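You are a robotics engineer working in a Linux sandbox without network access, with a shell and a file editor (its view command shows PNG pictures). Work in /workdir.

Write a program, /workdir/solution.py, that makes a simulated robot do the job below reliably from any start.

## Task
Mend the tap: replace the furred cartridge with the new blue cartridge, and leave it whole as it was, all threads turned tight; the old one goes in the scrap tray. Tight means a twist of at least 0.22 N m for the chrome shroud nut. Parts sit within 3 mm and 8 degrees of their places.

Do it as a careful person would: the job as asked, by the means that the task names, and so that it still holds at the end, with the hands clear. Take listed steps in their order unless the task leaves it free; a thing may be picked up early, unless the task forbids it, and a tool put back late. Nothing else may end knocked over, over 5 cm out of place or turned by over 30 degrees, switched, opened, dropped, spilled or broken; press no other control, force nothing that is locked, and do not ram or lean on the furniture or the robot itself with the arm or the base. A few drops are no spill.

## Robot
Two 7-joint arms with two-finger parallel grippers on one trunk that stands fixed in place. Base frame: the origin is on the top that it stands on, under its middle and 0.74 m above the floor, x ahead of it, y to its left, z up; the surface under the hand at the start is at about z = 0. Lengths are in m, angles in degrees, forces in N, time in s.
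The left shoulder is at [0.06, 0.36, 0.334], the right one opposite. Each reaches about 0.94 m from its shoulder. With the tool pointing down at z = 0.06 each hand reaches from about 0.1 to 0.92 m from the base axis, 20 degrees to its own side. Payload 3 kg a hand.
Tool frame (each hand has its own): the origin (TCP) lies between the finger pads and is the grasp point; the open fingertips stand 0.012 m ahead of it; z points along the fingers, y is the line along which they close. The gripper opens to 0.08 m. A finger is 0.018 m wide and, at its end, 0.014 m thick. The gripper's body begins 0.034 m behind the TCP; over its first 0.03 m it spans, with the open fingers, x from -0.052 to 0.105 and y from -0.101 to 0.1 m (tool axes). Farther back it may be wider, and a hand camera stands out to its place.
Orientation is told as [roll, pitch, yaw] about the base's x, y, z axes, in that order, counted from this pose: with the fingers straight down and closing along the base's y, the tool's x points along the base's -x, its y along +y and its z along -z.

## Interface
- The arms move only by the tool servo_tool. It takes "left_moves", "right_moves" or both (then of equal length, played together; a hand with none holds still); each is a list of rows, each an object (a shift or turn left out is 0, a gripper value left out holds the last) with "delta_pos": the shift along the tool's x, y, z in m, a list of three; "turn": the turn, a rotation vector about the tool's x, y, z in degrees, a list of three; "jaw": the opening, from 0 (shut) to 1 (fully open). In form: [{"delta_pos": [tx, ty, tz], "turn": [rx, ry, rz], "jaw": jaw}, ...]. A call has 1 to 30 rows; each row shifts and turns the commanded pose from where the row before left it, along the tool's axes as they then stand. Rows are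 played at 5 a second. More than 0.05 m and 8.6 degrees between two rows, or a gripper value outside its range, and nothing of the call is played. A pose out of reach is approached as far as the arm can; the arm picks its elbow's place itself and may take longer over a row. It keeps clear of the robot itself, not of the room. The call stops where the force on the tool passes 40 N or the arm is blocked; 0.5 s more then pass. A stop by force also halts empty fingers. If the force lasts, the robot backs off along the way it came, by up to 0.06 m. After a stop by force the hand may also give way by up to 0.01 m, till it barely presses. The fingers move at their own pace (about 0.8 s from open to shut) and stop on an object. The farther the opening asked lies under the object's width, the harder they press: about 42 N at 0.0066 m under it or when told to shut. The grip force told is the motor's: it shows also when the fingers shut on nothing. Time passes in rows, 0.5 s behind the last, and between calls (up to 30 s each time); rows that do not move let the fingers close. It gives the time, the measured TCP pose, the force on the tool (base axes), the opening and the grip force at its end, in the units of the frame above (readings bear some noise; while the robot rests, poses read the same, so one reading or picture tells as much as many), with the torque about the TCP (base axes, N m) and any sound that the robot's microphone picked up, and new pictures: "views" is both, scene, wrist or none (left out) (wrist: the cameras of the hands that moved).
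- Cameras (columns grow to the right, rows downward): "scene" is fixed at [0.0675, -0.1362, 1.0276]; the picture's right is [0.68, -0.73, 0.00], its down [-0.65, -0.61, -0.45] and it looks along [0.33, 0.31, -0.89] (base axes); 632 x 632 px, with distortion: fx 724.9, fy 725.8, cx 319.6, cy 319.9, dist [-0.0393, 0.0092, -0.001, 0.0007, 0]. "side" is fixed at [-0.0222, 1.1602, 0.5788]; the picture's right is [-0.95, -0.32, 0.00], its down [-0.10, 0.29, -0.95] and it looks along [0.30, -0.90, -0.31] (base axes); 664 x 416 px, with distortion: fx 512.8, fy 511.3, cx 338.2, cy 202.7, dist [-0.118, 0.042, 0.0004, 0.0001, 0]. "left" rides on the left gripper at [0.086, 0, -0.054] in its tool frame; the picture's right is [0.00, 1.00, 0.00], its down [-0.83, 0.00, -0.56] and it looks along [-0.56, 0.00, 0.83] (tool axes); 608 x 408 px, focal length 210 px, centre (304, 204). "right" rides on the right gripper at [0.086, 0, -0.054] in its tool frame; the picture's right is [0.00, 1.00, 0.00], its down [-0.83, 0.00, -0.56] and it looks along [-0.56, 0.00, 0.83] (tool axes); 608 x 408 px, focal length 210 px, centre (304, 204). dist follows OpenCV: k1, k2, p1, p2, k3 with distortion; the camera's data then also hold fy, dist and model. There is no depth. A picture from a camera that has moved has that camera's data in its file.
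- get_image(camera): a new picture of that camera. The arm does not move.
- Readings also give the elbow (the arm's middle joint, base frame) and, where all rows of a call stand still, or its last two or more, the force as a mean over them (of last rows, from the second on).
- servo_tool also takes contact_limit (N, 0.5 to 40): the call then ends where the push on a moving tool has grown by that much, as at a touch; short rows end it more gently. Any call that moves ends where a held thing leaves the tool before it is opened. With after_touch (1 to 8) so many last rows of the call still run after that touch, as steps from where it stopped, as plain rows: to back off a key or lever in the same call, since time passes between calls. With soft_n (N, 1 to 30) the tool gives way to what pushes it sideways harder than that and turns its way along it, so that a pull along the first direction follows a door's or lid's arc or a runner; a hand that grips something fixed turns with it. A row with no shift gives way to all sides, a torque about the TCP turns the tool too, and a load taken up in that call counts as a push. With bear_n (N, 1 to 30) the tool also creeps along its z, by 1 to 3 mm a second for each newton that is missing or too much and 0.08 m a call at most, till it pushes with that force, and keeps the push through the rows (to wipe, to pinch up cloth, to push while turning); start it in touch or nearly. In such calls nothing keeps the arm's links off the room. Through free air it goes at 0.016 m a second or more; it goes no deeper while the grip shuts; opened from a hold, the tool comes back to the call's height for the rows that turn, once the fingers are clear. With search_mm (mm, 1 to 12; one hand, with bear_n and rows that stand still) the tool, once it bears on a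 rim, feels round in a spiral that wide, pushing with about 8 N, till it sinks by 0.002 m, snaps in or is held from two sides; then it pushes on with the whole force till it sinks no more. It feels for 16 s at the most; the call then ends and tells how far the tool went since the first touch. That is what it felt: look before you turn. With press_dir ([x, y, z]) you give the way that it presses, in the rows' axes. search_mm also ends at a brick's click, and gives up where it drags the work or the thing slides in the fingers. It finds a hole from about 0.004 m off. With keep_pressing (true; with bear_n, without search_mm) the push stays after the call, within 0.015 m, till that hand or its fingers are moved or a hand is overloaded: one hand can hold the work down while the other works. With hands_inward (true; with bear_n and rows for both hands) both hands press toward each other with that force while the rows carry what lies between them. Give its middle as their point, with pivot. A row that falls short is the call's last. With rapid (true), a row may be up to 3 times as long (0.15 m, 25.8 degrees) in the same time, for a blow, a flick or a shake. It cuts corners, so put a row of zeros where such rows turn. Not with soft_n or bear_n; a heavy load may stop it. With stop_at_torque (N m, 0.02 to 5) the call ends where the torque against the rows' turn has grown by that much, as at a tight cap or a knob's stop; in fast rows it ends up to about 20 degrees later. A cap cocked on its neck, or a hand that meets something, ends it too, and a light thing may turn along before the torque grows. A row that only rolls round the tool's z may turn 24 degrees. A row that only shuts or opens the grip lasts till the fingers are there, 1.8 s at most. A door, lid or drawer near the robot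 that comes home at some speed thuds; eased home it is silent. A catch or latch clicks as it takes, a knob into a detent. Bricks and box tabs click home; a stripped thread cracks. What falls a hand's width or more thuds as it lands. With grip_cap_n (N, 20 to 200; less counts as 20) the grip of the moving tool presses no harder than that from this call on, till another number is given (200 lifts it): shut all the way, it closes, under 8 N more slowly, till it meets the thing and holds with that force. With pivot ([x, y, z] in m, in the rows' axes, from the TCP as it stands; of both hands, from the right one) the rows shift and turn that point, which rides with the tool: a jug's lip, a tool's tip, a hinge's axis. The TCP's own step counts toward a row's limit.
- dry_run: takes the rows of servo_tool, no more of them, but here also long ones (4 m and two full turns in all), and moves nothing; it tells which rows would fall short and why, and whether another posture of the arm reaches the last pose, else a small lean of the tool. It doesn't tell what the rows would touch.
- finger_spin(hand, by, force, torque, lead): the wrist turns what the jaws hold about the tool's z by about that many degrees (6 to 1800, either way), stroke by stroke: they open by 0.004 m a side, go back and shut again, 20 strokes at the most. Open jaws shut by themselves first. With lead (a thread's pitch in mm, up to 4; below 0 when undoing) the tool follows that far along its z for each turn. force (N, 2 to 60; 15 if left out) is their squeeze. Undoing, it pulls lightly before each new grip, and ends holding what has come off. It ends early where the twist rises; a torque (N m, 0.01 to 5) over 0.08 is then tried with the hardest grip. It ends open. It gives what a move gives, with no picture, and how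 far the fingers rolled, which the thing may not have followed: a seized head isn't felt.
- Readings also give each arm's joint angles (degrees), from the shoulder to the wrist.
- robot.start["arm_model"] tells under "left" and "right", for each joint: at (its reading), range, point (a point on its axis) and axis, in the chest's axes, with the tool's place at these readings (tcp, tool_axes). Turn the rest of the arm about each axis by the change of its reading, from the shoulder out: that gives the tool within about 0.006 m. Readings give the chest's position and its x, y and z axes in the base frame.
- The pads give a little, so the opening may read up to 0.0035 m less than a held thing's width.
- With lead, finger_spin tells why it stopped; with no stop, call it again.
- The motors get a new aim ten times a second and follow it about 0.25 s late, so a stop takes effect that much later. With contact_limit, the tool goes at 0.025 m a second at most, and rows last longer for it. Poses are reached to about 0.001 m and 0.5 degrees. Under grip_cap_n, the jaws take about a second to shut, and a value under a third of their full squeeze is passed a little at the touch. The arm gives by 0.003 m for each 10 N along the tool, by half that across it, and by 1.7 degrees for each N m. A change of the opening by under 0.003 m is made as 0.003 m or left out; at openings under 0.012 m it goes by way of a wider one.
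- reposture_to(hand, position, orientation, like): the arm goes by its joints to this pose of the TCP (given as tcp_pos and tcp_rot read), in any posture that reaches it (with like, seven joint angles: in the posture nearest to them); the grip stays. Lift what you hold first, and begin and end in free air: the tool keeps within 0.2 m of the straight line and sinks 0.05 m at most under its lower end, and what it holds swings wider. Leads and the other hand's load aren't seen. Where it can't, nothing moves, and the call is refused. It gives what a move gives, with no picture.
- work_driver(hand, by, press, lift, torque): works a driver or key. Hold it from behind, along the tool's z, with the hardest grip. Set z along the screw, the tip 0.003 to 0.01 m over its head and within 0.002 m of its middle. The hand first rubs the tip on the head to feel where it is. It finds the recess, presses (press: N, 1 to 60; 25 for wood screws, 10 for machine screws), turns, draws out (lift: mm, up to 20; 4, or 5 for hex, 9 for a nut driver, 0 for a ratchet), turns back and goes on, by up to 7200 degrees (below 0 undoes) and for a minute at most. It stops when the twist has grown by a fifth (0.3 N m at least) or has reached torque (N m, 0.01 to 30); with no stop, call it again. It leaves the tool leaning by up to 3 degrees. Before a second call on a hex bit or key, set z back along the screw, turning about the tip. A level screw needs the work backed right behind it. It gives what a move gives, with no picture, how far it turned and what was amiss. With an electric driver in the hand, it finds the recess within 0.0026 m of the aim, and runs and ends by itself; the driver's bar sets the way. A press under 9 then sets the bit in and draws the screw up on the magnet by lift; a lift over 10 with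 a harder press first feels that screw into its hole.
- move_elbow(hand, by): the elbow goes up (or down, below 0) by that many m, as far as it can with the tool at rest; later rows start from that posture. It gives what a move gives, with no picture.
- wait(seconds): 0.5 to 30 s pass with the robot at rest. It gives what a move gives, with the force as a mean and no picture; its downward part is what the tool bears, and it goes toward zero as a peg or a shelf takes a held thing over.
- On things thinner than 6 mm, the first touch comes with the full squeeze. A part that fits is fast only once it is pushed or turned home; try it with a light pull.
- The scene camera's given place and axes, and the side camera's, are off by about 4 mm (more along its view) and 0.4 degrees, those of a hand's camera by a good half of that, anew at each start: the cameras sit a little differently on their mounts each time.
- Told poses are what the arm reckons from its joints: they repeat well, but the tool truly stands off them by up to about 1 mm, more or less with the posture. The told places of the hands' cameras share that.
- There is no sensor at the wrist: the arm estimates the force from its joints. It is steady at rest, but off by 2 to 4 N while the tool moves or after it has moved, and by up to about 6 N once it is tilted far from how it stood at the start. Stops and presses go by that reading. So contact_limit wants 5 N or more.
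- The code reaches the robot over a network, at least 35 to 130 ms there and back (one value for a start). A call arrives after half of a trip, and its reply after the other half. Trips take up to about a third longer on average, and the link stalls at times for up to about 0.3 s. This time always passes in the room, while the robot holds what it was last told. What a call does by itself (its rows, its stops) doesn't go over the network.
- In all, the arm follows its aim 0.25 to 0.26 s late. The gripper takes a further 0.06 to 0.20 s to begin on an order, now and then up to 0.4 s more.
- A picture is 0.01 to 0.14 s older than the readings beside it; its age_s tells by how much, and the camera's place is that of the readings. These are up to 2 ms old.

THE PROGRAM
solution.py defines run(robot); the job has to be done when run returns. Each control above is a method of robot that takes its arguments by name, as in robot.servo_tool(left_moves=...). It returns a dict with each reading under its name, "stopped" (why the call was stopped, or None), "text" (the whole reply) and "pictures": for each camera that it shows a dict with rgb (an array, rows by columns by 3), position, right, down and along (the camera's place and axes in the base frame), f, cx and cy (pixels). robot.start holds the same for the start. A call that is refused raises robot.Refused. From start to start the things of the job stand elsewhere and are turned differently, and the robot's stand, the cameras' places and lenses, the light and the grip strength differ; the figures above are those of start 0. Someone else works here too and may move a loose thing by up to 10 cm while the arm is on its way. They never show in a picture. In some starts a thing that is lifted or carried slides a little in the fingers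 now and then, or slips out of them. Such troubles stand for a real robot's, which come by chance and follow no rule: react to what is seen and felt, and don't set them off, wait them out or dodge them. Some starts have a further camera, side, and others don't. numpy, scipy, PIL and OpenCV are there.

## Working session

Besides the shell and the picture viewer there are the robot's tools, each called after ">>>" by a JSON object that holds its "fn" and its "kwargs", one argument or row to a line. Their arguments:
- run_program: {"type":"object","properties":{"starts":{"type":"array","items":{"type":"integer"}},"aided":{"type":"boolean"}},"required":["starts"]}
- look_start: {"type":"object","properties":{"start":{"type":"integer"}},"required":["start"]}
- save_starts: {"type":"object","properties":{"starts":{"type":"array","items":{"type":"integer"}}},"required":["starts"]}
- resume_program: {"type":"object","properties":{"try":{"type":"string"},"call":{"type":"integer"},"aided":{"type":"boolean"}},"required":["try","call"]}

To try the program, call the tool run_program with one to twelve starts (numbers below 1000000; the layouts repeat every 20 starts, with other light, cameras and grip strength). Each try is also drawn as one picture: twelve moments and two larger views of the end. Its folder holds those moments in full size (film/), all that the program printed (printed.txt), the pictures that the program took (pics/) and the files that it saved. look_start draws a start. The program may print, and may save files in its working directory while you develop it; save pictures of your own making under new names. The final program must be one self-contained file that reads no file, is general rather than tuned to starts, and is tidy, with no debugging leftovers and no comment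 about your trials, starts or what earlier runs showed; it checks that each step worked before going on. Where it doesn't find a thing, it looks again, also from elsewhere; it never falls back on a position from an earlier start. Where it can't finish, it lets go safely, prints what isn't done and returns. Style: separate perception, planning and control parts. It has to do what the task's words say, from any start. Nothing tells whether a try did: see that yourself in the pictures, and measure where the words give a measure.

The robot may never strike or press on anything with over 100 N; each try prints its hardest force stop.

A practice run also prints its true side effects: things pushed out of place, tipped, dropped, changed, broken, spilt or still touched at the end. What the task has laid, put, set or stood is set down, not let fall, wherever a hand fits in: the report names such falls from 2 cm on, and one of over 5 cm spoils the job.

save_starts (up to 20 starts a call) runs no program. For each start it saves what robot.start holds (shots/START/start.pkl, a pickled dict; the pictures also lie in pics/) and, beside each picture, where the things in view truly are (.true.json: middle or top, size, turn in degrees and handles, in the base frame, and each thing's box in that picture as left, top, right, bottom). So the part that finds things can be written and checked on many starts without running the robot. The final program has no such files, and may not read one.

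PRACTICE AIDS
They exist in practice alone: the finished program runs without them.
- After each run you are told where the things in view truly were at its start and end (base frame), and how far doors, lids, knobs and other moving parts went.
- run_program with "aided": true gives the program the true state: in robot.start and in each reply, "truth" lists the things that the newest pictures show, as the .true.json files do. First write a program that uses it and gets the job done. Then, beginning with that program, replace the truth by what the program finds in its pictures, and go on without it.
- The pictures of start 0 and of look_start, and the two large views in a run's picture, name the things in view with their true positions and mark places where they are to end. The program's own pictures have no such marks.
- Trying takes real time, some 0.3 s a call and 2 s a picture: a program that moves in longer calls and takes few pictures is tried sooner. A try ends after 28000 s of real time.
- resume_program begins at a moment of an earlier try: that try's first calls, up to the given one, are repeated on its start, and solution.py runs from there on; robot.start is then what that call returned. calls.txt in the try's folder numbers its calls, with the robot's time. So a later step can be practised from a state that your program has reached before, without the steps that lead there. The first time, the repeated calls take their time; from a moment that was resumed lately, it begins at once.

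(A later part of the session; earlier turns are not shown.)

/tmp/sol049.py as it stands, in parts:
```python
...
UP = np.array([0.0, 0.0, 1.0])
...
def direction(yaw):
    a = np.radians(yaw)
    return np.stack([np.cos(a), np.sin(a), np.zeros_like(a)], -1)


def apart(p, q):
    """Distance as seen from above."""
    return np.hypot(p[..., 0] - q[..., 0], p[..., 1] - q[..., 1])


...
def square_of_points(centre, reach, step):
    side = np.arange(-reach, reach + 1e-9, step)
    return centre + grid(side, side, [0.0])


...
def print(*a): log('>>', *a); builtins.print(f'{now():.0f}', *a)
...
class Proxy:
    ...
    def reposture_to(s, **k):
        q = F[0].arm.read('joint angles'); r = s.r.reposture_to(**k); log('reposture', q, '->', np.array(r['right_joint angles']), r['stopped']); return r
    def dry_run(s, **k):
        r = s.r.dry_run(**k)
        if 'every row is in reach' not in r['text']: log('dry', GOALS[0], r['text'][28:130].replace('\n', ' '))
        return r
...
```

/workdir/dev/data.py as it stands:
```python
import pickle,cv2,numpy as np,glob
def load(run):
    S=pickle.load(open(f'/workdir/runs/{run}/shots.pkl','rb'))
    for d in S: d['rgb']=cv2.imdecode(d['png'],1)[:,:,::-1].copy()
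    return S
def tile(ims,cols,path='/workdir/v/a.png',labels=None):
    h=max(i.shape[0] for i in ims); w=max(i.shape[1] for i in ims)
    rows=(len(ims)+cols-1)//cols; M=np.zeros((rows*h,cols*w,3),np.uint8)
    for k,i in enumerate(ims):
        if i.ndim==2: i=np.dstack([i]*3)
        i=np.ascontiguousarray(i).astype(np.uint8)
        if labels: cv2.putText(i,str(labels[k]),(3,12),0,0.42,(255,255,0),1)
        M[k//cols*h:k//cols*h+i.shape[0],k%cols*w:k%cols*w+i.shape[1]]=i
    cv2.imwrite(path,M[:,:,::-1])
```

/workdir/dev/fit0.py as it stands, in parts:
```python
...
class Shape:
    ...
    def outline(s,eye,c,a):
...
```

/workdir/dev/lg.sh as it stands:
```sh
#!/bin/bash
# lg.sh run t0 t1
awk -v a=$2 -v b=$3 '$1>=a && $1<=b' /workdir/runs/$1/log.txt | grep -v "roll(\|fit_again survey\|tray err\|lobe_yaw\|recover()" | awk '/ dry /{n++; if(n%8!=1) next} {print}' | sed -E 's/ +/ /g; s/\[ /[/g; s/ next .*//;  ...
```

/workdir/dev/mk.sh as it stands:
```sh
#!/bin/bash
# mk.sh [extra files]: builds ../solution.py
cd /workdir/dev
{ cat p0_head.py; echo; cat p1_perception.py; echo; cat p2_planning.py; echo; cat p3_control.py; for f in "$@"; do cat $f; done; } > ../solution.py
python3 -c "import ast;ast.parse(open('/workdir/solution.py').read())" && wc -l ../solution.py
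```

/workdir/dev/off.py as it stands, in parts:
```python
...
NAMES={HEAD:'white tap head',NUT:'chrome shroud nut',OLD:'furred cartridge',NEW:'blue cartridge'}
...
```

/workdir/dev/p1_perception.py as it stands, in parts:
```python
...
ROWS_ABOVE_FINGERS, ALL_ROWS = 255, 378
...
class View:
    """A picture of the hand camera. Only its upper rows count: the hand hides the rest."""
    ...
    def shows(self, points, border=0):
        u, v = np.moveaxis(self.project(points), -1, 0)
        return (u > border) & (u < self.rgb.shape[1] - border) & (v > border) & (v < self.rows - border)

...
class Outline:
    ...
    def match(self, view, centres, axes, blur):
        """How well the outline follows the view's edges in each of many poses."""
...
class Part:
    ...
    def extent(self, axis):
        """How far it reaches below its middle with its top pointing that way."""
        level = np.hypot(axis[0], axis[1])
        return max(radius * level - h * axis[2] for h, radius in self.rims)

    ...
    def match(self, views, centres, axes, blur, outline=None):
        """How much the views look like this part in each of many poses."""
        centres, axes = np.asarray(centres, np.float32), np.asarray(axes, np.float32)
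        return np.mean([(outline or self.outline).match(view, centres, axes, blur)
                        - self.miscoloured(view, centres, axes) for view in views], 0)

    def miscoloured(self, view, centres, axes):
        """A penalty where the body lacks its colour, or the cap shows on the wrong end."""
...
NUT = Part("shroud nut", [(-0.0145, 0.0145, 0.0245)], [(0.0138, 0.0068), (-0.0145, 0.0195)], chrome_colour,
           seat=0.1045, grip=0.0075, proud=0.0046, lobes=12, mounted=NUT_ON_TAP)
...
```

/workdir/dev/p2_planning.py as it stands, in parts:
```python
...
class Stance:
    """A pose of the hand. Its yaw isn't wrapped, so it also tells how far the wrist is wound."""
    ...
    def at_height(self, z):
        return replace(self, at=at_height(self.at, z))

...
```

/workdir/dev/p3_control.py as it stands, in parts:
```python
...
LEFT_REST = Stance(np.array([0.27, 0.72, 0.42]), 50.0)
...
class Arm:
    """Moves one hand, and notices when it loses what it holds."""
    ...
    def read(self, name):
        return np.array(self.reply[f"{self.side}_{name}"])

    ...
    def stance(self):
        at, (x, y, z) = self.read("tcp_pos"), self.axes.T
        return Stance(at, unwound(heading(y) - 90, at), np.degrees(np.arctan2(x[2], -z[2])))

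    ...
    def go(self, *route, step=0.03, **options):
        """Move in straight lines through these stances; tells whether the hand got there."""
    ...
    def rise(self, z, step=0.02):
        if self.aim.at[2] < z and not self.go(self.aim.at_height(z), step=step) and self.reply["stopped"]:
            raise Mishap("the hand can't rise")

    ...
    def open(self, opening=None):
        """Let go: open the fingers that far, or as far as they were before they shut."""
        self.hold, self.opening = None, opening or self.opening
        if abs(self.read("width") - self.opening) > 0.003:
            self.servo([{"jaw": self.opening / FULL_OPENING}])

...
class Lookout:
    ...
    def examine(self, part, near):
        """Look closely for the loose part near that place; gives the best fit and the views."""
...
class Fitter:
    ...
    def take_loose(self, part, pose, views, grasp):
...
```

```bash
cd /workdir/dev; grep -n "stopped on its way\|note\|take_loose\|rearrange\|set_down\|>>\|DROP" ../runs/054_start88/log.txt | sed -E 's/ +/ /g' | cut -c1-300 | head -70; head -3 ../runs/054_start88/calls.txt
```

```text
26: 66.2 rearrange(blue cartridge,.,.)
45: 66.2 take_loose(blue cartridge,.,.,<[266.1 382.5 39. ] y-21 t15>)
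46: 75.2 note [302.5 382.2 139.4] ['right hand out of reach, approached as far as the arm can: row 4 (row 4: the arm would meet the other arm; short by 0.004 m and 7.']
47: 77.1 >> Trying again: the hand was stopped on its way.
49: 77.1 note [302.6 382.1 139.6] ['right hand out of reach, approached as far as the arm can: row 1 (row 1: the arm would meet the other arm; short by 0.009 m and 0.']
50: 79.8 note [301.1 381.1 300.8] ['right hand out of reach, approached as far as the arm can: row 3 (row 3: the arm is stretched; short by 0.008 m and 0.0 degrees)']
73: 94.9 rearrange(blue cartridge,.,.)
87: 94.9 take_loose(blue cartridge,.,.,<[266. 382.6 39. ] y149 t-8>)
88: 105.0 fit_again take_loose blue cartridge at [266.6 382.4 42. ] lean 0 score 0.52 err [-0.4 -0.6 -0. ] tilt 0 
89: 105.0 fit_again take_loose blue cartridge at [266.6 382.4 42. ] lean 0 score 0.52 err [-0.4 -0.6 -0. ] tilt 0 
90: 105.0 fit_again take_loose blue cartridge at [266.1 382.6 42. ] lean 0 score 0.53 err [-0.9 -0.4 -0. ] tilt 0 
92: 111.4 set_down(<[179. 121. 27.] y149 t-8>)
93: 111.4 note [265.9 382.1 116.8] ['right hand out of reach, approached as far as the arm can: row 3 (row 3: the arm would meet the other arm; short by 0.012 m and 0.']
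94: 113.2 >> Trying again: the hand was stopped on its way.
96: 113.2 note [266.2 382.2 116.9] ['right hand out of reach, approached as far as the arm can: row 1 (row 1: the arm would meet the other arm; short by 0.009 m and 0.']
97: 114.0 DROP ('blue cartridge', 'recover()') <[266.2 382.2 116.9] y150 t-8>
98: 116.2 note [266.2 382.2 116.8] ['right hand out of reach, approached as far as the arm can: row 1 (row 1: the arm would meet the other arm; short by 0.017 m and 0.']
99: 117.0 note [266.2 382.2 116.8] ['right hand out of reach, approached as far as the arm can: row 1 (row 1: the arm would meet the other arm; short by 0.038 m and 0.']
107: 132.3 note [305.1 381.2 320.1] ['right hand out of reach, approached as far as the arm can: row 4 (row 4: the arm is stretched; short by 0.024 m and 0.0 degrees)']
131: 150.7 rearrange(blue cartridge,.,.)
145: 150.7 take_loose(blue cartridge,.,.,<[265. 382.2 39. ] y150 t-8>)
146: 161.0 fit_again take_loose blue cartridge at [265.8 382. 42. ] lean 0 score 0.52 err [-0.2 -1. -0. ] tilt 0 
147: 161.0 fit_again take_loose blue cartridge at [265.8 382. 42. ] lean 0 score 0.52 err [-0.2 -1. -0. ] tilt 0 
148: 161.0 fit_again take_loose blue cartridge at [265.2 382.2 42. ] lean 0 score 0.50 err [-0.8 -0.8 -0. ] tilt 0 
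150: 167.4 set_down(<[179. 121. 27.] y150 t-8>)
151: 167.4 note [265.3 382.5 117.7] ['right hand out of reach, approached as far as the arm can: row 3 (row 3: the arm would meet the other arm; short by 0.012 m and 0.']
152: 169.3 DROP ('blue cartridge', 'rearrange(blue cartridge,.,.)') <[265.3 382.5 117.7] y150 t-8>
153: 170.5 >> Trying again: INJECTED drop of the blue cartridge.
155: 171.5 note [265.2 382.6 117.5] ['right hand out of reach, approached as far as the arm can: row 1 (row 1: the arm would meet the other arm; short by 0.009 m and 0.']
156: 172.3 note [265.2 382.6 117.4] ['right hand out of reach, approached as far as the arm can: row 1 (row 1: the arm would meet the other arm; short by 0.016 m and 0.']
157: 173.0 note [265.2 382.6 117.4] ['right hand out of reach, approached as far as the arm can: row 1 (row 1: the arm would meet the other arm; short by 0.037 m and 0.']
185: 207.6 rearrange(blue cartridge,.,.)
199: 207.6 take_loose(blue cartridge,.,.,<[266.3 382.1 39. ] y149 t-8>)
200: 217.0 fit_again take_loose blue cartridge at [267.1 381.5 42. ] lean 0 score 0.52 err [ 0.1 -0.5 -0. ] tilt 0 
201: 217.0 fit_again take_loose blue cartridge at [267.1 381.5 42. ] lean 0 score 0.52 err [ 0.1 -0.5 -0. ] tilt 0 
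202: 217.0 fit_again take_loose blue cartridge at [266.4 382. 42. ] lean 0 score 0.51 err [-0.6 -0. -0. ] tilt 0 
204: 223.4 set_down(<[179. 121. 27.] y149 t-8>)
205: 223.4 note [267.1 381.7 106.2] ['right hand out of reach, approached as far as the arm can: row 3 (row 3: the arm would meet the other arm; short by 0.022 m and 0.']
206: 224.7 >> Trying again: the hand was stopped on its way.
208: 224.7 note [266.9 381.3 125.2] ['right hand out of reach, approached as far as the arm can: row 3 (row 3: the arm would meet the other arm; short by 0.009 m and 0.']
240: 240.9 note [265.6 382.2 102.2] ['right hand out of reach, approached as far as the arm can: row 4 (row 4: the arm would meet the other arm; short by 0.008 m and 0.']
241: 242.2 note [265.8 382.2 102.4] ['right hand out of reach, approached as far as the arm can: row 1 (row 1: the arm would meet the other arm; short by 0.04 m and 0.0']
267: 277.3 rearrange(blue cartridge,.,.)
281: 277.3 take_loose(blue cartridge,.,.,<[264.8 382.5 39. ] y150 t-8>)
282: 277.3 note [278.8 354.3 133.9] ['right hand out of reach, approached as far as the arm can: row 5 (row 5: the arm would meet the other arm; short by 0.007 m and 6.']
283: 286.3 >> Trying again: the hand was stopped on its way.
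285: 286.3 note [278.4 354.3 133.9] ['right hand out of reach, approached as far as the arm can: row 1 (row 1: the arm would meet the other arm; short by 0.009 m and 0.']
286: 287.1 note [278.4 354.3 133.9] ['right hand out of reach, approached as far as the arm can: row 1 (row 1: the arm would meet the other arm; short by 0.017 m and 0.']
287: 287.9 note [278.4 354.3 133.9] ['right hand out of reach, approached as far as the arm can: row 1 (row 1: the arm would meet the other arm; short by 0.035 m and 0.']
308: 297.3 rearrange(blue cartridge,.,.)
327: 297.3 take_loose(blue cartridge,.,.,<[264.5 382.6 39. ] y-20 t15>)
328: 308.5 fit_again take_loose blue cartridge at [264.6 382.7 42. ] lean 0 score 0.51 err [-1.4 -0.3 -0. ] tilt 0 
329: 308.5 fit_again take_loose blue cartridge at [264.6 382.7 42. ] lean 0 score 0.51 err [-1.4 -0.3 -0. ] tilt 0 
330: 308.5 fit_again take_loose blue cartridge at [264.5 382.7 42. ] lean 0 score 0.52 err [-1.5 -0.3 -0. ] tilt 0 
332: 315.3 set_down(<[233. 31. 27.] y-20 t15>)
334: 326.7 fit_again set_down blue cartridge at [231.8 30.9 29.8] lean 0 score 0.48 err [-0.2 -0.1 -0.2] tilt 0 
335: 326.7 fit_again set_down blue cartridge at [231.8 30.9 29.8] lean 0 score 0.48 err [-0.2 -0.1 -0.2] tilt 0 
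336: 326.7 fit_again set_down blue cartridge at [231.8 30.9 29.8] lean 0 score 0.48 err [-0.2 -0.1 -0.2] tilt 0 
345: 381.6 DROP ('head', 'take_off(head)') <[384.5 169.7 152. ] y104 t-0>
346: 382.8 >> Trying again: INJECTED drop of the head.
354: 417.1 note [384.1 169.5 174.6] ['heard: pop']
355: 420.3 set_down(<[179. 121. 16.5] y134 t0>)
357: 430.4 fit_again set_down head at [177.9 120.1 14.5] lean 0 score 0.58 err [-1.1 -0.9 -0.5] tilt 0 
358: 430.4 fit_again set_down head at [177.9 120.1 14.5] lean 0 score 0.58 err [-1.1 -0.9 -0.5] tilt 0 
359: 430.4 fit_again set_down head at [177.9 120.1 14.5] lean 0 score 0.58 err [-1.1 -0.9 -0.5] tilt 0 
388: 534.7 DROP ('shroud nut', 'take_off(shroud nut)') <[384.3 169.5 147.5] y198 t-0>
389: 535.9 >> Trying again: INJECTED drop of the shroud nut.
400: 583.6 set_down(<[269. 112. 34.] y31 t0>)
402: 593.8 fit_again set_down shroud nut at [269.8 112.8 26.5] lean 0 score 0.44 err [-1.2 -0.2 -0.5] tilt 0 
403: 593.8 fit_again set_down shroud nut at [269.8 112.8 26.5] lean 0 score 0.44 err [-1.2 -0.2 -0.5] tilt 0 
1 1.0 s servo_tool
2 2.4 s servo_tool
3 5.2 s servo_tool
```

```bash
cd /workdir/dev; ls ../runs/054_start88 ../runs/054_start88/film; sed -n 26,50p ../runs/054_start88/log.txt | sed -E 's/ +/ /g' | cut -c1-330; ./py - <<'E'
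import pickle,numpy as np
np.set_printoptions(precision=3,suppress=True)
s=pickle.load(open('/workdir/shots/8/start.pkl','rb'))
print(s['arm_model']['left'])
for k in range(20):
    s=pickle.load(open(f'/workdir/shots/{k}/start.pkl','rb'))
    print(k,s['left_tcp_pos'],s['left_tcp_rot'],s['right_tcp_pos'],s['chest position'])
E
```

```text
../runs/054_start88:
calls.txt
film
film.png
log.txt
pics
printed.txt
shots.pkl
solution.py

../runs/054_start88/film:
00_0s.png
01_43s.png
02_77s.png
03_115s.png
04_170s.png
05_249s.png
06_355s.png
07_496s.png
08_684s.png
09_801s.png
10_941s.png
11_1091s.png
 66.2 rearrange(blue cartridge,.,.)
 66.2 dry <[306.4 382.4 142.2] y59 t-0><[266.1 382.5 49.5] y119 t0><[233. 31. 37.5] y119 t0><[233. 31. 37.5] y119 t0> row 2, 3, 4, 5, 6 (row 2: the arm would meet the other arm; short by 0.025 m and 31.0 degrees; anothe
 66.2 dry <[306.4 382.4 142.2] y59 t-0><[266.1 382.5 49.5] y119 t0> row 2, 3, 4 (row 2: the arm would meet the other arm; short by 0.025 m and 31.0 degrees; another post
 66.2 dry <[306.4 382.4 142.2] y59 t-0><[266.1 382.5 49.5] y129 t0><[233. 31. 37.5] y129 t0><[233. 31. 37.5] y129 t0> row 2, 3, 4, 5, 6 (row 2: the arm would meet the other arm; short by 0.025 m and 35.0 degrees; anothe
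 66.2 dry <[306.4 382.4 142.2] y59 t-0><[266.1 382.5 49.5] y129 t0> row 2, 3, 4 (row 2: the arm would meet the other arm; short by 0.025 m and 35.0 degrees; another post
 66.2 dry <[306.4 382.4 142.2] y59 t-0><[266.1 382.5 49.5] y99 t0><[233. 31. 37.5] y99 t0><[233. 31. 37.5] y99 t0> row 2, 3, 4, 5 (row 2: the arm would meet the other arm; short by 0.05 m and 40.0 degrees; another po
 66.2 dry <[306.4 382.4 142.2] y59 t-0><[266.1 382.5 49.5] y99 t0> row 2, 3 (row 2: the arm would meet the other arm; short by 0.05 m and 40.0 degrees; another posture 
 66.2 dry <[306.4 382.4 142.2] y59 t-0><[266.1 382.5 39. ] y-21 t8><[233. 31. 27.] y-21 t8><[233. 31. 37.5] y-21 t0> row 2, 3, 4, 5 (row 2: the arm would meet the other arm; short by 0.02 m and 32.0 degrees; another po
 66.2 dry <[306.4 382.4 142.2] y59 t-0><[266.1 382.5 39. ] y-21 t8> row 2, 3, 4 (row 2: the arm would meet the other arm; short by 0.02 m and 32.0 degrees; another postu
 66.2 dry <[306.4 382.4 142.2] y59 t-0><[266.1 382.5 39. ] y9 t8><[233. 31. 27.] y9 t8><[233. 31. 37.5] y9 t0> row 2, 3, 4 (row 2: the arm would meet the other arm; short by 0.044 m and 45.0 degrees; another post
 66.2 dry <[306.4 382.4 142.2] y59 t-0><[266.1 382.5 39. ] y9 t8> row 2, 3 (row 2: the arm would meet the other arm; short by 0.044 m and 45.0 degrees; another posture
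 66.2 dry <[306.4 382.4 142.2] y59 t-0><[266.1 382.5 39. ] y-31 t8><[260. 4. 27.] y-31 t8><[260. 4. 37.5] y-31 t0> row 2, 3, 5, 6 (row 2: the arm would meet the other arm; short by 0.019 m and 34.0 degrees; another p
 66.2 dry <[306.4 382.4 142.2] y59 t-0><[266.1 382.5 39. ] y-31 t8> row 2, 3 (row 2: the arm would meet the other arm; short by 0.019 m and 34.0 degrees; another posture
 66.2 dry <[306.4 382.4 142.2] y59 t-0><[266.1 382.5 39. ] y149 t-8><[233. 31. 27.] y149 t-8><[233. 31. 37.5] y149 t0> row 2, 3, 5 (row 2: the arm would meet the other arm; short by 0.014 m and 27.0 degrees; another post
 66.2 dry <[306.4 382.4 142.2] y59 t-0><[266.1 382.5 39. ] y149 t-8> row 2, 3 (row 2: the arm would meet the other arm; short by 0.014 m and 27.0 degrees; another posture
 66.2 dry <[306.4 382.4 142.2] y59 t-0><[266.1 382.5 39. ] y159 t-8><[233. 31. 27.] y159 t-8><[233. 31. 37.5] y159 t0> row 2, 3, 5 (row 2: the arm would meet the other arm; short by 0.012 m and 25.0 degrees; another post
 66.2 dry <[306.4 382.4 142.2] y59 t-0><[266.1 382.5 39. ] y159 t-8> row 2, 3 (row 2: the arm would meet the other arm; short by 0.012 m and 25.0 degrees; another posture
 66.2 dry <[306.4 382.4 142.2] y59 t-0><[266.1 382.5 39. ] y119 t-8><[233. 31. 27.] y119 t-8><[233. 31. 37.5] y119 t0> row 2, 3, 4, 5 (row 2: the arm would meet the other arm; short by 0.019 m and 23.0 degrees; another p
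 66.2 dry <[306.4 382.4 142.2] y59 t-0><[266.1 382.5 39. ] y119 t-8> row 2, 3, 4 (row 2: the arm would meet the other arm; short by 0.019 m and 23.0 degrees; another post
 66.2 take_loose(blue cartridge,.,.,<[266.1 382.5 39. ] y-21 t15>)
 75.2 note [302.5 382.2 139.4] ['right hand out of reach, approached as far as the arm can: row 4 (row 4: the arm would meet the other arm; short by 0.004 m and 7.']
 77.1 >> Trying again: the hand was stopped on its way.
 77.1 recover()
 77.1 note [302.6 382.1 139.6] ['right hand out of reach, approached as far as the arm can: row 1 (row 1: the arm would meet the other arm; short by 0.009 m and 0.']
 79.8 note [301.1 381.1 300.8] ['right hand out of reach, approached as far as the arm can: row 3 (row 3: the arm is stretched; short by 0.008 m and 0.0 degrees)']
{'at': [-4.73, -43.48, -3.55, 147.66, -2.53, 75.78, -6.67], 'range': [[-164.0, 164.0], [-99.0, 99.0], [-164.0, 164.0], [6.0, 174.0], [-164.0, 164.0], [-33.0, 179.0], [-209.0, 119.0]], 'point': [[0.06, 0.36, 0.0], [0.06, 0.36, 0.0], [-0.1567, 0.3421, 0.2293], [-0.0976, 0.3521, 0.286], [0.2918, 0.4014, 0.2715], [0.2918, 0.4014, 0.2715], [0.3792, 0.4117, 0.1645]], 'axis': [[0.0, 0.0, -1.0], [-0.0825, 0.9966, 0.0], [0.6857, 0.0568, -0.7256], [-0.1271, 0.991, -0.0426], [-0.9627, -0.1129, 0.2457], [-0.1165, 0.9932, 0.0001], [0.0, -0.0001, 1.0]], 'slides': [False, False, False, False, False, False, False], 'tcp': [0.3792, 0.4117, 0.0645], 'tool_axes': [[-1.0, -0.0004, 0.0], [-0.0004, 1.0, 0.0001], [0.0, 0.0001, -1.0]]}
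0 [0.4825, 0.2742, 0.4177] [0.0, 0.0, 0.0] [0.6453, -0.1785, 0.3772] [-0.0001, 0.0, 0.334]
1 [0.5301, 0.2496, 0.3782] [0.0, -0.1, 0.0] [0.6023, -0.1354, 0.3685] [0.0001, -0.0003, 0.3342]
2 [0.6428, 0.2515, 0.3805] [0.0, 0.0, 0.0] [0.5003, -0.1978, 0.3547] [-0.0002, 0.0001, 0.334]
3 [0.5963, 0.2882, 0.3337] [0.0, 0.0, 0.0] [0.6521, -0.139, 0.3696] [0.0001, 0.0, 0.334]
4 [0.5492, 0.3189, 0.3162] [0.0, -0.1, 0.0] [0.6661, -0.1831, 0.4216] [-0.0, 0.0002, 0.334]
5 [0.6053, 0.3364, 0.3671] [0.0, 0.0, 0.0] [0.6145, -0.225, 0.3758] [0.0002, 0.0, 0.334]
6 [0.5714, 0.3356, 0.3655] [0.0, 0.0, 0.1] [0.614, -0.1521, 0.4033] [-0.0002, -0.0, 0.3342]
7 [0.5215, 0.3457, 0.3878] [0.0, -0.1, 0.0] [0.5069, -0.1333, 0.4136] [-0.0001, -0.0, 0.334]
8 [0.3791, 0.4117, 0.3985] [0.0, 0.0, 0.0] [0.5454, 0.0112, 0.4058] [-0.0, -0.0, 0.334]
9 [0.5175, 0.1977, 0.393] [0.0, 0.0, 0.1] [0.5563, -0.1758, 0.3795] [0.0, 0.0001, 0.334]
10 [0.436, 0.511, 0.3373] [0.0, 0.1, 0.1] [0.4798, 0.0727, 0.4214] [0.0001, -0.0, 0.3339]
11 [0.5237, 0.3019, 0.3277] [0.0, 0.0, 0.1] [0.5684, -0.2643, 0.3664] [-0.0002, -0.0001, 0.334]
12 [0.5019, 0.2408, 0.3492] [0.0, 0.0, 0.0] [0.5648, -0.1489, 0.3291] [-0.0, -0.0002, 0.334]
13 [0.6148, 0.2426, 0.3843] [0.0, 0.0, -0.1] [0.6345, -0.1974, 0.3173] [-0.0001, 0.0001, 0.334]
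14 [0.4108, 0.5529, 0.4241] [0.0, 0.0, 0.0] [0.5535, 0.0235, 0.4098] [0.0, -0.0001, 0.3339]
15 [0.4846, 0.437, 0.3457] [0.0, 0.0, 0.0] [0.5336, -0.0734, 0.3773] [0.0, -0.0001, 0.3341]
16 [0.4425, 0.5055, 0.3828] [0.0, 0.0, 0.0] [0.4852, 0.0043, 0.3532] [0.0003, -0.0001, 0.3339]
17 [0.5989, 0.3144, 0.3572] [0.0, 0.0, 0.0] [0.6047, -0.2815, 0.3208] [0.0, 0.0001, 0.3339]
18 [0.6342, 0.2733, 0.318] [0.0, 0.0, 0.1] [0.5479, -0.1425, 0.4161] [0.0, 0.0, 0.3341]
19 [0.483, 0.4993, 0.342] [0.0, 0.0, 0.0] [0.5277, 0.0137, 0.3212] [-0.0001, -0.0, 0.334]
```

```bash
cd /workdir/dev; cat > x1.py <<'E'


def run(robot):
    import builtins
    L, R = Arm(robot, "left"), Arm(robot, "right")
    L.rise(0.42); R.rise(0.38); L.go(LEFT_REST)
    R.go(Stance(np.array([0.36, 0.2, 0.22]), 100.0))
    def fine(stance):
        route = [stance.at_height(0.22)]
        rows = [r for r in R.rows(route, 0.4, 60.0) if r]
        keep = R.aim, R.aim_axes
        R.aim, R.aim_axes = route[0], route[0].axes
        rows += [r for r in R.rows([stance], 0.02, 60.0) if r]
        R.aim, R.aim_axes = keep
        return "every row is in reach" in robot.dry_run(right_moves=rows)["text"]
    def table(tag):
        builtins.print(tag, np.round(L.read("joint angles")), L.read("elbow"), L.read("tcp_pos"))
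        for y in (0.30, 0.38, 0.46):
            builtins.print("  y", y, " | ".join("".join("#" if fine(Stance(np.array([x, y, 0.05]), yaw)) else "." for yaw in (-10, 30, 70, 110, 150, 190)) for x in (0.20, 0.23, 0.26, 0.29)))
    table("now")
    for at, yaw, like in (((0.27, 0.72, 0.42), 50, [10, -20, 70, 120, 0, 90, 0]), ((0.27, 0.72, 0.42), 50, [10, -20, -70, 120, 0, 90, 0]),
                          ((0.33, 0.82, 0.45), 50, [20, 0, -80, 90, 0, 90, 0]), ((0.33, 0.82, 0.45), 50, [-160, 0, 100, 90, 0, 90, 0])):
        try:
            L.reply = robot.reposture_to(hand="left", position=list(at), orientation=[0, 0, yaw], like=like)
        except robot.Refused as e:
            builtins.print("refused", str(e)[:200]); continue
        table(str(like))
E
./mk.sh x1.py
```

```text
1636 ../solution.py
```

>>> {"fn": "run_program", "kwargs": {
  "starts": [8],
  "aided": true
}}

```text
start 8: the program ran to its end; ended at 39 s after 367 calls; force stops 0; side effects: none; picture: runs/055_start8/film.png
truly, at the start (base frame, m): blue cartridge middle [0.267, 0.383, 0.042], turned -9.0 degrees; chrome shroud nut middle [0.385, 0.17, 0.104], turned -90.0 degrees; white tap head middle [0.385, 0.17, 0.137], turned -90.0 degrees; scrap top [0.415, 0.375, 0.016], turned -90.0 degrees; scrap tray middle [0.415, 0.375, 0.023], turned -90.0 degrees; pillar tap leaflet middle [0.608, 0.277, 0.133], turned -87.0 degrees; yellow t-shirt middle [0.437, -0.095, 0.022], its own corners (two of the hem, then the upper outer ends) [[0.386, -0.118, 0.003], [0.441, -0.089, 0.002], [0.469, -0.157, 0.001], [0.393, 0.02, 0.002]], the middle of its top edge [0.482, -0.06, 0.002], 22% lying open; tap parts board middle [0.355, 0.265, 0.006], turned -90.0 degrees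; pillar tap body middle [0.357, 0.17, 0.057], turned -90.0 degrees
truly, at the end (base frame, m): blue cartridge middle [0.267, 0.383, 0.042], turned -9.0 degrees; chrome shroud nut middle [0.385, 0.17, 0.104], turned -90.0 degrees; white tap head middle [0.385, 0.17, 0.137], turned -90.0 degrees; scrap top [0.415, 0.375, 0.016], turned -90.0 degrees; pillar tap body middle [0.357, 0.17, 0.057], turned -90.0 degrees; tap parts board middle [0.355, 0.265, 0.006], turned -90.0 degrees; scrap tray middle [0.415, 0.375, 0.023], turned -90.0 degrees; pillar tap leaflet middle [0.608, 0.277, 0.133], turned -87.0 degrees; yellow t-shirt middle [0.437, -0.095, 0.022], its own corners (two of the hem, then the upper outer ends) [[0.386, -0.118, 0.003], [0.441, -0.089, 0.002], [0.469, -0.157, 0.001], [0.393, 0.02, 0.002]], the middle of its top edge [0.482, -0.06, 0.002], 22% lying open
now [-29. -29. -26. 131. -13.  76.   1.] [-0.0341  0.3488  0.646 ] [0.2692 0.7202 0.4201]
  y 0.3 ...... | .#..## | .##### | ######
  y 0.38 ...... | ...... | ...... | ######
  y 0.46 ...... | ...... | ...... | ......
[10, -20, 70, 120, 0, 90, 0] [-60. -26.   0. 132.   0.  74. -10.] [0.0289 0.305  0.6549] [0.2697 0.7202 0.4198]
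  y 0.3 ...... | ...... | .#..## | ######
  y 0.38 ...... | ...... | ...... | ......
  y 0.46 ...... | ...... | ...... | ......
[10, -20, -70, 120, 0, 90, 0] [ -0. -41. -46. 130. -29.  82.  16.] [-0.103   0.4191  0.6111] [0.2697 0.7205 0.4199]
  y 0.3 ...... | .#.### | .##### | ######
  y 0.38 ...... | ...... | ..#.## | ######
  y 0.46 ...... | ...... | ...... | ......
[20, 0, -80, 90, 0, 90, 0] [ 14. -15. -67. 107. -14.  80.   1.] [0.0311 0.446  0.648 ] [0.3304 0.82   0.4498]
  y 0.3 ...... | .#.### | .##### | ######
  y 0.38 ...... | ....## | ..#.## | ######
  y 0.46 ...... | ...... | ...... | ......
[-160, 0, 100, 90, 0, 90, 0] [-139.  -20.   70.  107.   19.   81.  -24.] [0.172  0.3649 0.6409] [0.33   0.8196 0.45  ]
  y 0.3 ...... | ...### | .##### | ######
  y 0.38 ...... | ...... | ...... | ######
  y 0.46 ...... | ...... | ...... | ......
```

```bash
cd /workdir/dev; sed -n 204,245p ../runs/054_start88/log.txt | sed -E 's/ +/ /g' | cut -c1-260 | awk '/ dry /{n++; if(n%6!=1) next} {print}'; ./lg.sh 054_start92 0 2000 200 | grep -n "isn't where\|take_loose" | head -40
```

```text
 223.4 set_down(<[179. 121. 27.] y149 t-8>)
 223.4 note [267.1 381.7 106.2] ['right hand out of reach, approached as far as the arm can: row 3 (row 3: the arm would meet the other arm; short by 0.022 m and 0.']
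 224.7 >> Trying again: the hand was stopped on its way.
 224.7 recover()
 224.7 note [266.9 381.3 125.2] ['right hand out of reach, approached as far as the arm can: row 3 (row 3: the arm would meet the other arm; short by 0.009 m and 0.']
 226.4 dry <[266.9 381.3 125.2] y150 t-8><[233.8 30.6 26.9] y150 t-8> row 1 (row 1: the arm would meet the other arm; short by 0.004 m and 0.0 degrees; another posture of 
 226.4 dry <[266.9 381.3 125.2] y150 t-8><[260.4 3.2 26.9] y120 t-8> row 1 (row 1: the arm would meet the other arm; short by 0.015 m and 0.0 degrees; another posture of 
 226.4 dry <[266.9 381.3 125.2] y150 t-8><[233.8 31.4 26.9] y210 t-8> row 1 (row 1: the arm would meet the other arm; short by 0.004 m and 0.0 degrees; another posture of 
 226.4 dry <[266.9 381.3 125.2] y150 t-8><[262.2 -7.2 26.9] y135 t49> row 1, 2, 3 (row 1: the arm would meet the other arm; short by 0.011 m and 0.0 degrees; another postu
 226.4 dry <[266.9 381.3 125.2] y150 t-8><[271.7 5.5 26.9] y210 t49> row 1, 2, 3 (row 1: the arm would meet the other arm; short by 0.011 m and 0.0 degrees; another postu
 239.9 feel_down(0.0000,0.0000) -> True <[265.9 382.7 38.8] y150 t-8> w 27.8 F [-0.7 -2.1 2.4] Tz 0.1
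 240.9 note [265.6 382.2 102.2] ['right hand out of reach, approached as far as the arm can: row 4 (row 4: the arm would meet the other arm; short by 0.008 m and 0.']
 242.2 note [265.8 382.2 102.4] ['right hand out of reach, approached as far as the arm can: row 1 (row 1: the arm would meet the other arm; short by 0.04 m and 0.0']
 243.1 dry <[265.8 382.2 102.4] y150 t-8><[287.1 381.7 200. ] y259 t0> row 2, 3, 4 (row 2: the arm would meet the other arm; short by 0.041 m and 50.0 degrees; no clear pos
7: 93.2 take_loose(NEW,.,.,<[173.2 86.8 16.6] y-4 t-23>)
8: 100.4 fit_again take_loose NEW at [170.8 87.3 13.9] lean 90 score 0.45 err [-0.2 0.3 -0.1] tilt 90 
9: 100.4 fit_again take_loose NEW at [170.8 87.3 13.9] lean 90 score 0.45 err [-0.2 0.3 -0.1] tilt 90 
10: 100.4 fit_again take_loose NEW at [170.2 87.2 13.9] lean 90 score 0.49 err [-0.8 0.2 -0.1] tilt 90 
18: 142.4 take_loose(NEW,.,.,<[174. 86. 16.6] y-5 t-23>)
19: 149.4 fit_again take_loose NEW at [172.6 85.9 13.9] lean 90 score 0.43 err [0.6 -0.1 -0.1] tilt 90 
20: 149.4 fit_again take_loose NEW at [172.6 85.9 13.9] lean 90 score 0.43 err [0.6 -0.1 -0.1] tilt 90 
21: 149.4 fit_again take_loose NEW at [171.4 86. 13.9] lean 90 score 0.52 err [-0.6 0. -0.1] tilt 90 
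79: 503.9 take_loose(NEW,.,.,<[188.7 -13.5 37.5] y115 t0>)
80: 509.4 fit_again take_loose NEW at [188.9 -14.6 30. ] lean 0 score 0.48 err [-0.1 -0.6 0. ] tilt 0 
81: 509.4 fit_again take_loose NEW at [188.9 -14.6 30. ] lean 0 score 0.48 err [-0.1 -0.6 0. ] tilt 0 
82: 509.4 fit_again take_loose NEW at [188.7 -13.7 30. ] lean 0 score 0.49 err [-0.3 0.3 0. ] tilt 0 
93: 569.4 take_loose(NEW,.,.,<[239.6 -17.6 49.5] y127 t0>)
94: 574.9 fit_again take_loose NEW at [240.2 -18.1 42. ] lean 0 score 0.51 err [0.2 -0.1 -0. ] tilt 0 
95: 574.9 fit_again take_loose NEW at [240.2 -18.1 42. ] lean 0 score 0.51 err [0.2 -0.1 -0. ] tilt 0 
96: 574.9 fit_again take_loose NEW at [239.7 -17.7 42. ] lean 0 score 0.53 err [-0.3 0.3 -0. ] tilt 0 
105: 618.4 take_loose(NUT,.,.,<[192.5 73.4 22. ] y182 t0>)
106: 626.3 fit_again take_loose NUT at [192.3 73.9 14.5] lean 0 score 0.39 err [-0.7 0.9 -0.5] tilt 0 
107: 626.3 fit_again take_loose NUT at [192.3 73.9 14.5] lean 0 score 0.39 err [-0.7 0.9 -0.5] tilt 0 
108: 626.3 fit_again take_loose NUT at [192.5 73.5 14.5] lean 0 score 0.42 err [-0.5 0.5 -0.5] tilt 0 
122: 678.8 take_loose(NUT,.,.,<[323.3 89.9 34. ] y245 t-15>)
123: 690.0 fit_again take_loose NUT at [323.9 90.7 26.5] lean 180 score 0.31 err [-0.1 0.7 -0.5] tilt 180 
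124: 690.0 fit_again take_loose NUT at [323.9 90.7 26.5] lean 180 score 0.31 err [-0.1 0.7 -0.5] tilt 180 
125: 690.0 fit_again take_loose NUT at [323.5 90.1 26.5] lean 180 score 0.38 err [-0.5 0.1 -0.5] tilt 180 
134: 718.3 take_loose(NUT,.,.,<[174.7 -25.6 24.5] y231 t-15>)
135: 728.3 fit_again take_loose NUT at [171.4 -32.4 24.5] lean 90 score 0.12 err [-1.6 -1.4 -0.5] tilt 90 
136: 728.3 fit_again take_loose NUT at [171.4 -32.4 24.5] lean 90 score 0.12 err [-1.6 -1.4 -0.5] tilt 90 
137: 728.3 >> Trying again: the NUT isn't where it was.
143: 752.5 take_loose(NUT,.,.,<[174.7 -25.8 24.5] y230 t-15>)
144: 758.1 fit_again take_loose NUT at [170.6 -32.5 24.5] lean 90 score 0.13 err [-2.4 -1.5 -0.5] tilt 90 
145: 758.1 fit_again take_loose NUT at [172.5 -35.8 24.5] lean 90 score 0.13 err [-0.5 -4.8 -0.5] tilt 90 
146: 758.1 >> Trying again: the NUT isn't where it was.
151: 779.7 take_loose(NUT,.,.,<[176. -26.4 24.5] y230 t-15>)
152: 784.6 fit_again take_loose NUT at [170.9 -32.7 24.5] lean 90 score 0.14 err [-2.1 -1.7 -0.5] tilt 90 
153: 784.6 fit_again take_loose NUT at [170.9 -32.7 24.5] lean 90 score 0.14 err [-2.1 -1.7 -0.5] tilt 90 
154: 784.6 >> Trying again: the NUT isn't where it was.
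160: 807.7 take_loose(NUT,.,.,<[174.6 -25.7 24.5] y232 t-15>)
161: 814.1 fit_again take_loose NUT at [171.2 -32.9 24.5] lean 90 score 0.14 err [-1.8 -1.9 -0.5] tilt 90 
162: 814.1 fit_again take_loose NUT at [171.2 -32.9 24.5] lean 90 score 0.14 err [-1.8 -1.9 -0.5] tilt 90 
163: 814.1 >> Trying again: the NUT isn't where it was.
```

```bash
cd /workdir/dev; cat off.py; cat w6.py; ./lg.sh 054_start92 700 790 200
```

```text
from data import *
exec(open('/workdir/dev/p0_head.py').read()+open('/workdir/dev/p1_perception.py').read()+open('/workdir/dev/p2_planning.py').read())
import time,itertools
np.set_printoptions(precision=2,suppress=True,linewidth=200)
NAMES={HEAD:'white tap head',NUT:'chrome shroud nut',OLD:'furred cartridge',NEW:'blue cartridge'}
def groups(run,key,n):
    S=load(run); G=[]
    for tag,g in itertools.groupby(S,key=lambda d:d['tag']):
        g=list(g)
        if key in tag.split('/')[-1]:
            for i in range(0,len(g)-n+1,n):
                T={}
                for d in g[i:i+n]: T.update(d['truth'])
                G.append(([View(d,S[-1]['mount']) for d in g[i:i+n]],T,g[i]['t'],tag))
    return G
def layout_of(V,T):
    b=find_rectangle(V,board_colour,BOARD_SIZE,BOARD_TOP); t=find_rectangle(V,tray_colour,TRAY_SIZE,0.03)
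    x=T['pillar tap body']; tap=at_height(np.array(x['centre'])+0.0275*direction(x['yaw']+90.),0)
    return Layout(b,t,tap,find_plain(V,b),[BORE,OLD])
def crop(v,p,r=40,k=3):
    u,w=np.rint(v.project(np.array(p,float))).astype(int); im=np.pad(v.rgb,((r,r),(r,r),(0,0)))
    u=np.clip(u,0,607); w=np.clip(w,0,407)
    return cv2.resize(im[w:w+2*r,u:u+2*r],None,fx=k,fy=k,interpolation=cv2.INTER_CUBIC).clip(0,255)
from off import *
import pickle,glob,os
from multiprocessing import Pool
def work(f):
    rows=[]; run=f.split('/')[-2]; rng=np.random.default_rng(0)
    S=pickle.load(open(f,'rb'))
    for d in S:
        last=d['tag'].split('/')[-1]
        if not last.startswith('take_loose'): continue
        part=[p for p in NAMES if p.name in last][0]
        x=d['truth'].get(NAMES[part])
        if not x or min(abs(x['tilt']-a) for a in (0,90,180))>3: continue
        c=np.array(x['centre'])
        d['rgb']=cv2.imdecode(d['png'],1)[:,:,::-1].copy()
        v=View(d,S[-1]['mount'],ALL_ROWS)
        if apart(d['tcp'],c)>0.03: continue
        if x['tilt']<10: ax=UP
        elif x['tilt']>170: ax=-UP
        else: ax=max(direction(np.arange(0,360,3)),key=lambda a:fit_again(part,[v],Pose(c,a),0.0).score if False else part.match([v],square_of_points(c,0.0015,0.0015),a,1.5).max())
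        for shift in (0,0.006,0.009,0.014,0.03,0.06):
            p=Pose(c+shift*direction(rng.uniform(0,360)),ax)
            wide=fit_again(part,[v],p,0.015); near=fit_again(part,[v],p,0.0015)
            rows.append((run,part.name,x['tilt'],shift,wide.score,apart(wide.centre,p.centre),near.score,apart(near.centre,p.centre)))
    return rows
with Pool(2) as P: R=sum(P.map(work,sorted(glob.glob('/workdir/runs/04[6-9]*/shots.pkl')+glob.glob('/workdir/runs/050*/shots.pkl'))),[])
pickle.dump(R,open('/tmp/fa.pkl','wb'))
for shift in (0,0.006,0.009,0.014,0.03,0.06):
    A=np.array([r[4:] for r in R if r[3]==shift])
    old=(A[:,0]>=0.18)&(A[:,1]<=0.005)
    print(shift,len(A),'old ok',old.sum(),[(k,((A[:,2]>=np.maximum(0.18,k*A[:,0]))&(A[:,3]<0.004)).sum()) for k in (0.7,0.8,0.9)])
print([r for r in R if r[3]==0 and (r[5]>0.005 or r[4]<0.2 or r[6]<0.85*r[4])])
 705.5 feel_down(0.0294,0.0140) -> True <[174.4 -28.4 28.6] y230 t60> w 48.3 F [0.9 1.8 0. ]
 708.2 fit_again set_down NUT at [171.3 -30.5 24.5] lean 90 score 0.54 err [-1.7 0.5 -0.5] tilt 90 
 708.2 fit_again set_down NUT at [171.3 -30.5 24.5] lean 90 score 0.54 err [-1.7 0.5 -0.5] tilt 90 
 708.2 fit_again set_down NUT at [171.3 -30.5 24.5] lean 90 score 0.54 err [-1.7 0.5 -0.5] tilt 90 
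 718.3 fit_loose examine NUT at [171.2 -29.9 24.5] lean 90 score 0.41 err [-1.8 1.1 -0.5] tilt 90
 718.3 rearrange(NUT,.,.)
 718.3 take_loose(NUT,.,.,<[174.7 -25.6 24.5] y231 t-15>)
 728.3 fit_again take_loose NUT at [171.4 -32.4 24.5] lean 90 score 0.12 err [-1.6 -1.4 -0.5] tilt 90 
 728.3 fit_again take_loose NUT at [171.4 -32.4 24.5] lean 90 score 0.12 err [-1.6 -1.4 -0.5] tilt 90 
 728.3 >> Trying again: the NUT isn't where it was.
 732.6 put_on(NUT)
 743.8 fit_on_tap sight_tap NEW at [385.5 -29.1 108. ] lean 0 score 0.53 err [0.5 -0.1 0. ] tilt 0 
 752.5 fit_loose examine NUT at [171.1 -30. 24.5] lean 90 score 0.42 err [-1.9 1. -0.5] tilt 90
 752.5 fit_askew examine NUT at [172.7 -29.5 26. ] lean 87 score 0.48 err [-0.3 1.5 1. ] tilt 90 
 752.5 rearrange(NUT,.,.)
 752.5 take_loose(NUT,.,.,<[174.7 -25.8 24.5] y230 t-15>)
 758.1 fit_again take_loose NUT at [170.6 -32.5 24.5] lean 90 score 0.13 err [-2.4 -1.5 -0.5] tilt 90 
 758.1 fit_again take_loose NUT at [172.5 -35.8 24.5] lean 90 score 0.13 err [-0.5 -4.8 -0.5] tilt 90 
 758.1 >> Trying again: the NUT isn't where it was.
 761.4 put_on(NUT)
 771.1 fit_on_tap sight_tap NEW at [385.4 -28.9 108. ] lean 0 score 0.53 err [0.4 0.1 0. ] tilt 0 
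 779.7 fit_loose examine NUT at [172.5 -30.5 24.5] lean 90 score 0.37 err [-0.5 0.5 -0.5] tilt 90
 779.7 rearrange(NUT,.,.)
 779.7 take_loose(NUT,.,.,<[176. -26.4 24.5] y230 t-15>)
 784.6 fit_again take_loose NUT at [170.9 -32.7 24.5] lean 90 score 0.14 err [-2.1 -1.7 -0.5] tilt 90 
 784.6 fit_again take_loose NUT at [170.9 -32.7 24.5] lean 90 score 0.14 err [-2.1 -1.7 -0.5] tilt 90 
 784.6 >> Trying again: the NUT isn't where it was.
 788.0 put_on(NUT)
```

```bash
cd /workdir/dev; cat > w10.py <<'E'
# penalty of the true nut in close views, across runs
from off import *
import pickle,glob
from multiprocessing import Pool
def work(f):
    rows=[]; run=f.split('/')[-2]
    S=pickle.load(open(f,'rb'))
    for d in S:
        last=d['tag'].split('/')[-1]
        if not (last.startswith(('take_loose(shroud','examine(shroud')) or (last.startswith('set_down') and 'shroud' in d['tag'])): continue
        x=d['truth'].get(NAMES[NUT])
        if not x or min(abs(x['tilt']-a) for a in (0,90,180))>3: continue
        c=np.array(x['centre'])
        if c[2]>0.07: continue
        d['rgb']=cv2.imdecode(d['png'],1)[:,:,::-1].copy()
        v=View(d,S[-1]['mount'],ALL_ROWS if not last.startswith('exam') else ROWS_ABOVE_FINGERS)
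        if not v.shows(c,25) or apart(d['tcp'],c)>0.17: continue
        P=square_of_points(c,0.003,0.001)
        if x['tilt']<10: ax=UP
        elif x['tilt']>170: ax=-UP
        else: ax=max(direction(np.arange(0,360,3)),key=lambda a:NUT.outline.match(v,P,a,0.9).max())
        e=NUT.outline.match(v,P,ax,0.6); i=e.argmax()
        rows.append((run,last[:4],round(x['tilt']),c[2]-NUT.extent(ax)<0.005,round(float(e[i]),2),round(float(NUT.miscoloured(v,P[i:i+1].astype(np.float32),np.float32(ax))[0]),2),round(d['t'])))
    return rows
with Pool(2) as P: R=sum(P.map(work,sorted(glob.glob('/workdir/runs/04[4-9]*/shots.pkl')+glob.glob('/workdir/runs/05[0-4]*/shots.pkl'))),[])
for kind in ('take','set_','exam'):
  for tilt in (0,90,180):
    for wood in (True,False):
        A=np.array([r[4:6] for r in R if r[1]==kind and abs(r[2]-tilt)<5 and r[3]==wood])
        if len(A): print(kind,tilt,'wood' if wood else 'board',len(A),'edge',np.percentile(A[:,0],[0,10,50]),'pen',np.percentile(A[:,1],[50,90,100]),'net',np.percentile(A[:,0]-A[:,1],[0,10]))
print([r for r in R if r[5]>0.1][:40])
E
./py w10.py
```

```text
take 0 wood 50 edge [0.22 0.33 0.4 ] pen [0.   0.   0.29] net [0.09 0.32]
take 0 board 10 edge [0.36 0.39 0.43] pen [0. 0. 0.] net [0.36 0.39]
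take 90 wood 18 edge [0.28 0.29 0.32] pen [0.19 0.29 0.29] net [0.06 0.09]
take 90 board 4 edge [0.34 0.36 0.45] pen [0.   0.1  0.14] net [0.2  0.27]
take 180 wood 3 edge [0.32 0.33 0.36] pen [0.14 0.16 0.17] net [0.18 0.19]
take 180 board 2 edge [0.3  0.31 0.36] pen [0. 0. 0.] net [0.3  0.31]
set_ 0 wood 41 edge [0.33 0.36 0.4 ] pen [0.   0.   0.21] net [0.18 0.36]
set_ 0 board 7 edge [0.34 0.38 0.44] pen [0. 0. 0.] net [0.34 0.38]
set_ 90 wood 6 edge [0.32 0.33 0.35] pen [0.   0.01 0.02] net [0.32 0.32]
set_ 90 board 1 edge [0.33 0.33 0.33] pen [0.06 0.06 0.06] net [0.27 0.27]
set_ 180 wood 2 edge [0.29 0.3  0.34] pen [0.02 0.04 0.04] net [0.25 0.26]
exam 0 wood 141 edge [0.28 0.37 0.43] pen [0.   0.   0.04] net [0.28 0.37]
exam 0 board 30 edge [0.31 0.38 0.42] pen [0.  0.  0.2] net [0.22 0.38]
exam 90 wood 59 edge [0.25 0.32 0.38] pen [0.   0.05 0.16] net [0.09 0.28]
exam 90 board 46 edge [0.28 0.35 0.46] pen [0.   0.   0.11] net [0.27 0.35]
exam 180 wood 25 edge [0.3  0.3  0.34] pen [0.   0.   0.03] net [0.3 0.3]
exam 180 board 14 edge [0.32 0.34 0.4 ] pen [0. 0. 0.] net [0.32 0.34]
[('049_start62', 'set_', 0, np.True_, 0.39, 0.21, 219), ('049_start62', 'take', 0, np.True_, 0.37, 0.21, 400), ('049_start68', 'take', 0, np.True_, 0.22, 0.13, 415), ('050_start72', 'exam', 90, np.False_, 0.38, 0.11, 1659), ('050_start73', 'take', 90, np.False_, 0.34, 0.14, 712), ('050_start73', 'take', 180, np.True_, 0.42, 0.17, 770), ('050_start73', 'take', 90, np.True_, 0.35, 0.29, 802), ('050_start73', 'take', 90, np.True_, 0.39, 0.29, 1147), ('051_start69', 'take', 90, np.True_, 0.39, 0.29, 619), ('051_start74', 'take', 0, np.True_, 0.42, 0.29, 616), ('051_start74', 'take', 180, np.True_, 0.32, 0.14, 1006), ('051_start74', 'exam', 90, np.True_, 0.25, 0.16, 1061), ('051_start74', 'exam',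 90, np.True_, 0.26, 0.15, 1094), ('051_start75', 'exam', 90, np.True_, 0.35, 0.13, 800), ('051_start75', 'take', 90, np.True_, 0.29, 0.19, 1001), ('053_start85', 'take', 90, np.True_, 0.39, 0.24, 662), ('053_start85', 'exam', 0, np.False_, 0.42, 0.2, 708), ('054_start92', 'take', 90, np.True_, 0.29, 0.21, 728), ('054_start92', 'take', 90, np.True_, 0.31, 0.17, 758), ('054_start92', 'take', 90, np.True_, 0.28, 0.19, 785), ('054_start92', 'take', 90, np.True_, 0.31, 0.21, 814), ('054_start92', 'take', 90, np.True_, 0.32, 0.21, 843), ('054_start92', 'take', 90, np.True_, 0.28, 0.16, 870), ('054_start92', 'take', 90, np.True_, 0.31, 0.15, 897), ('054_start92', 'take', 90, np.True_, 0.3, 0.18, 930), ('054_start92', 'take', 90, np.True_, 0.3, 0.19, 958)]
```

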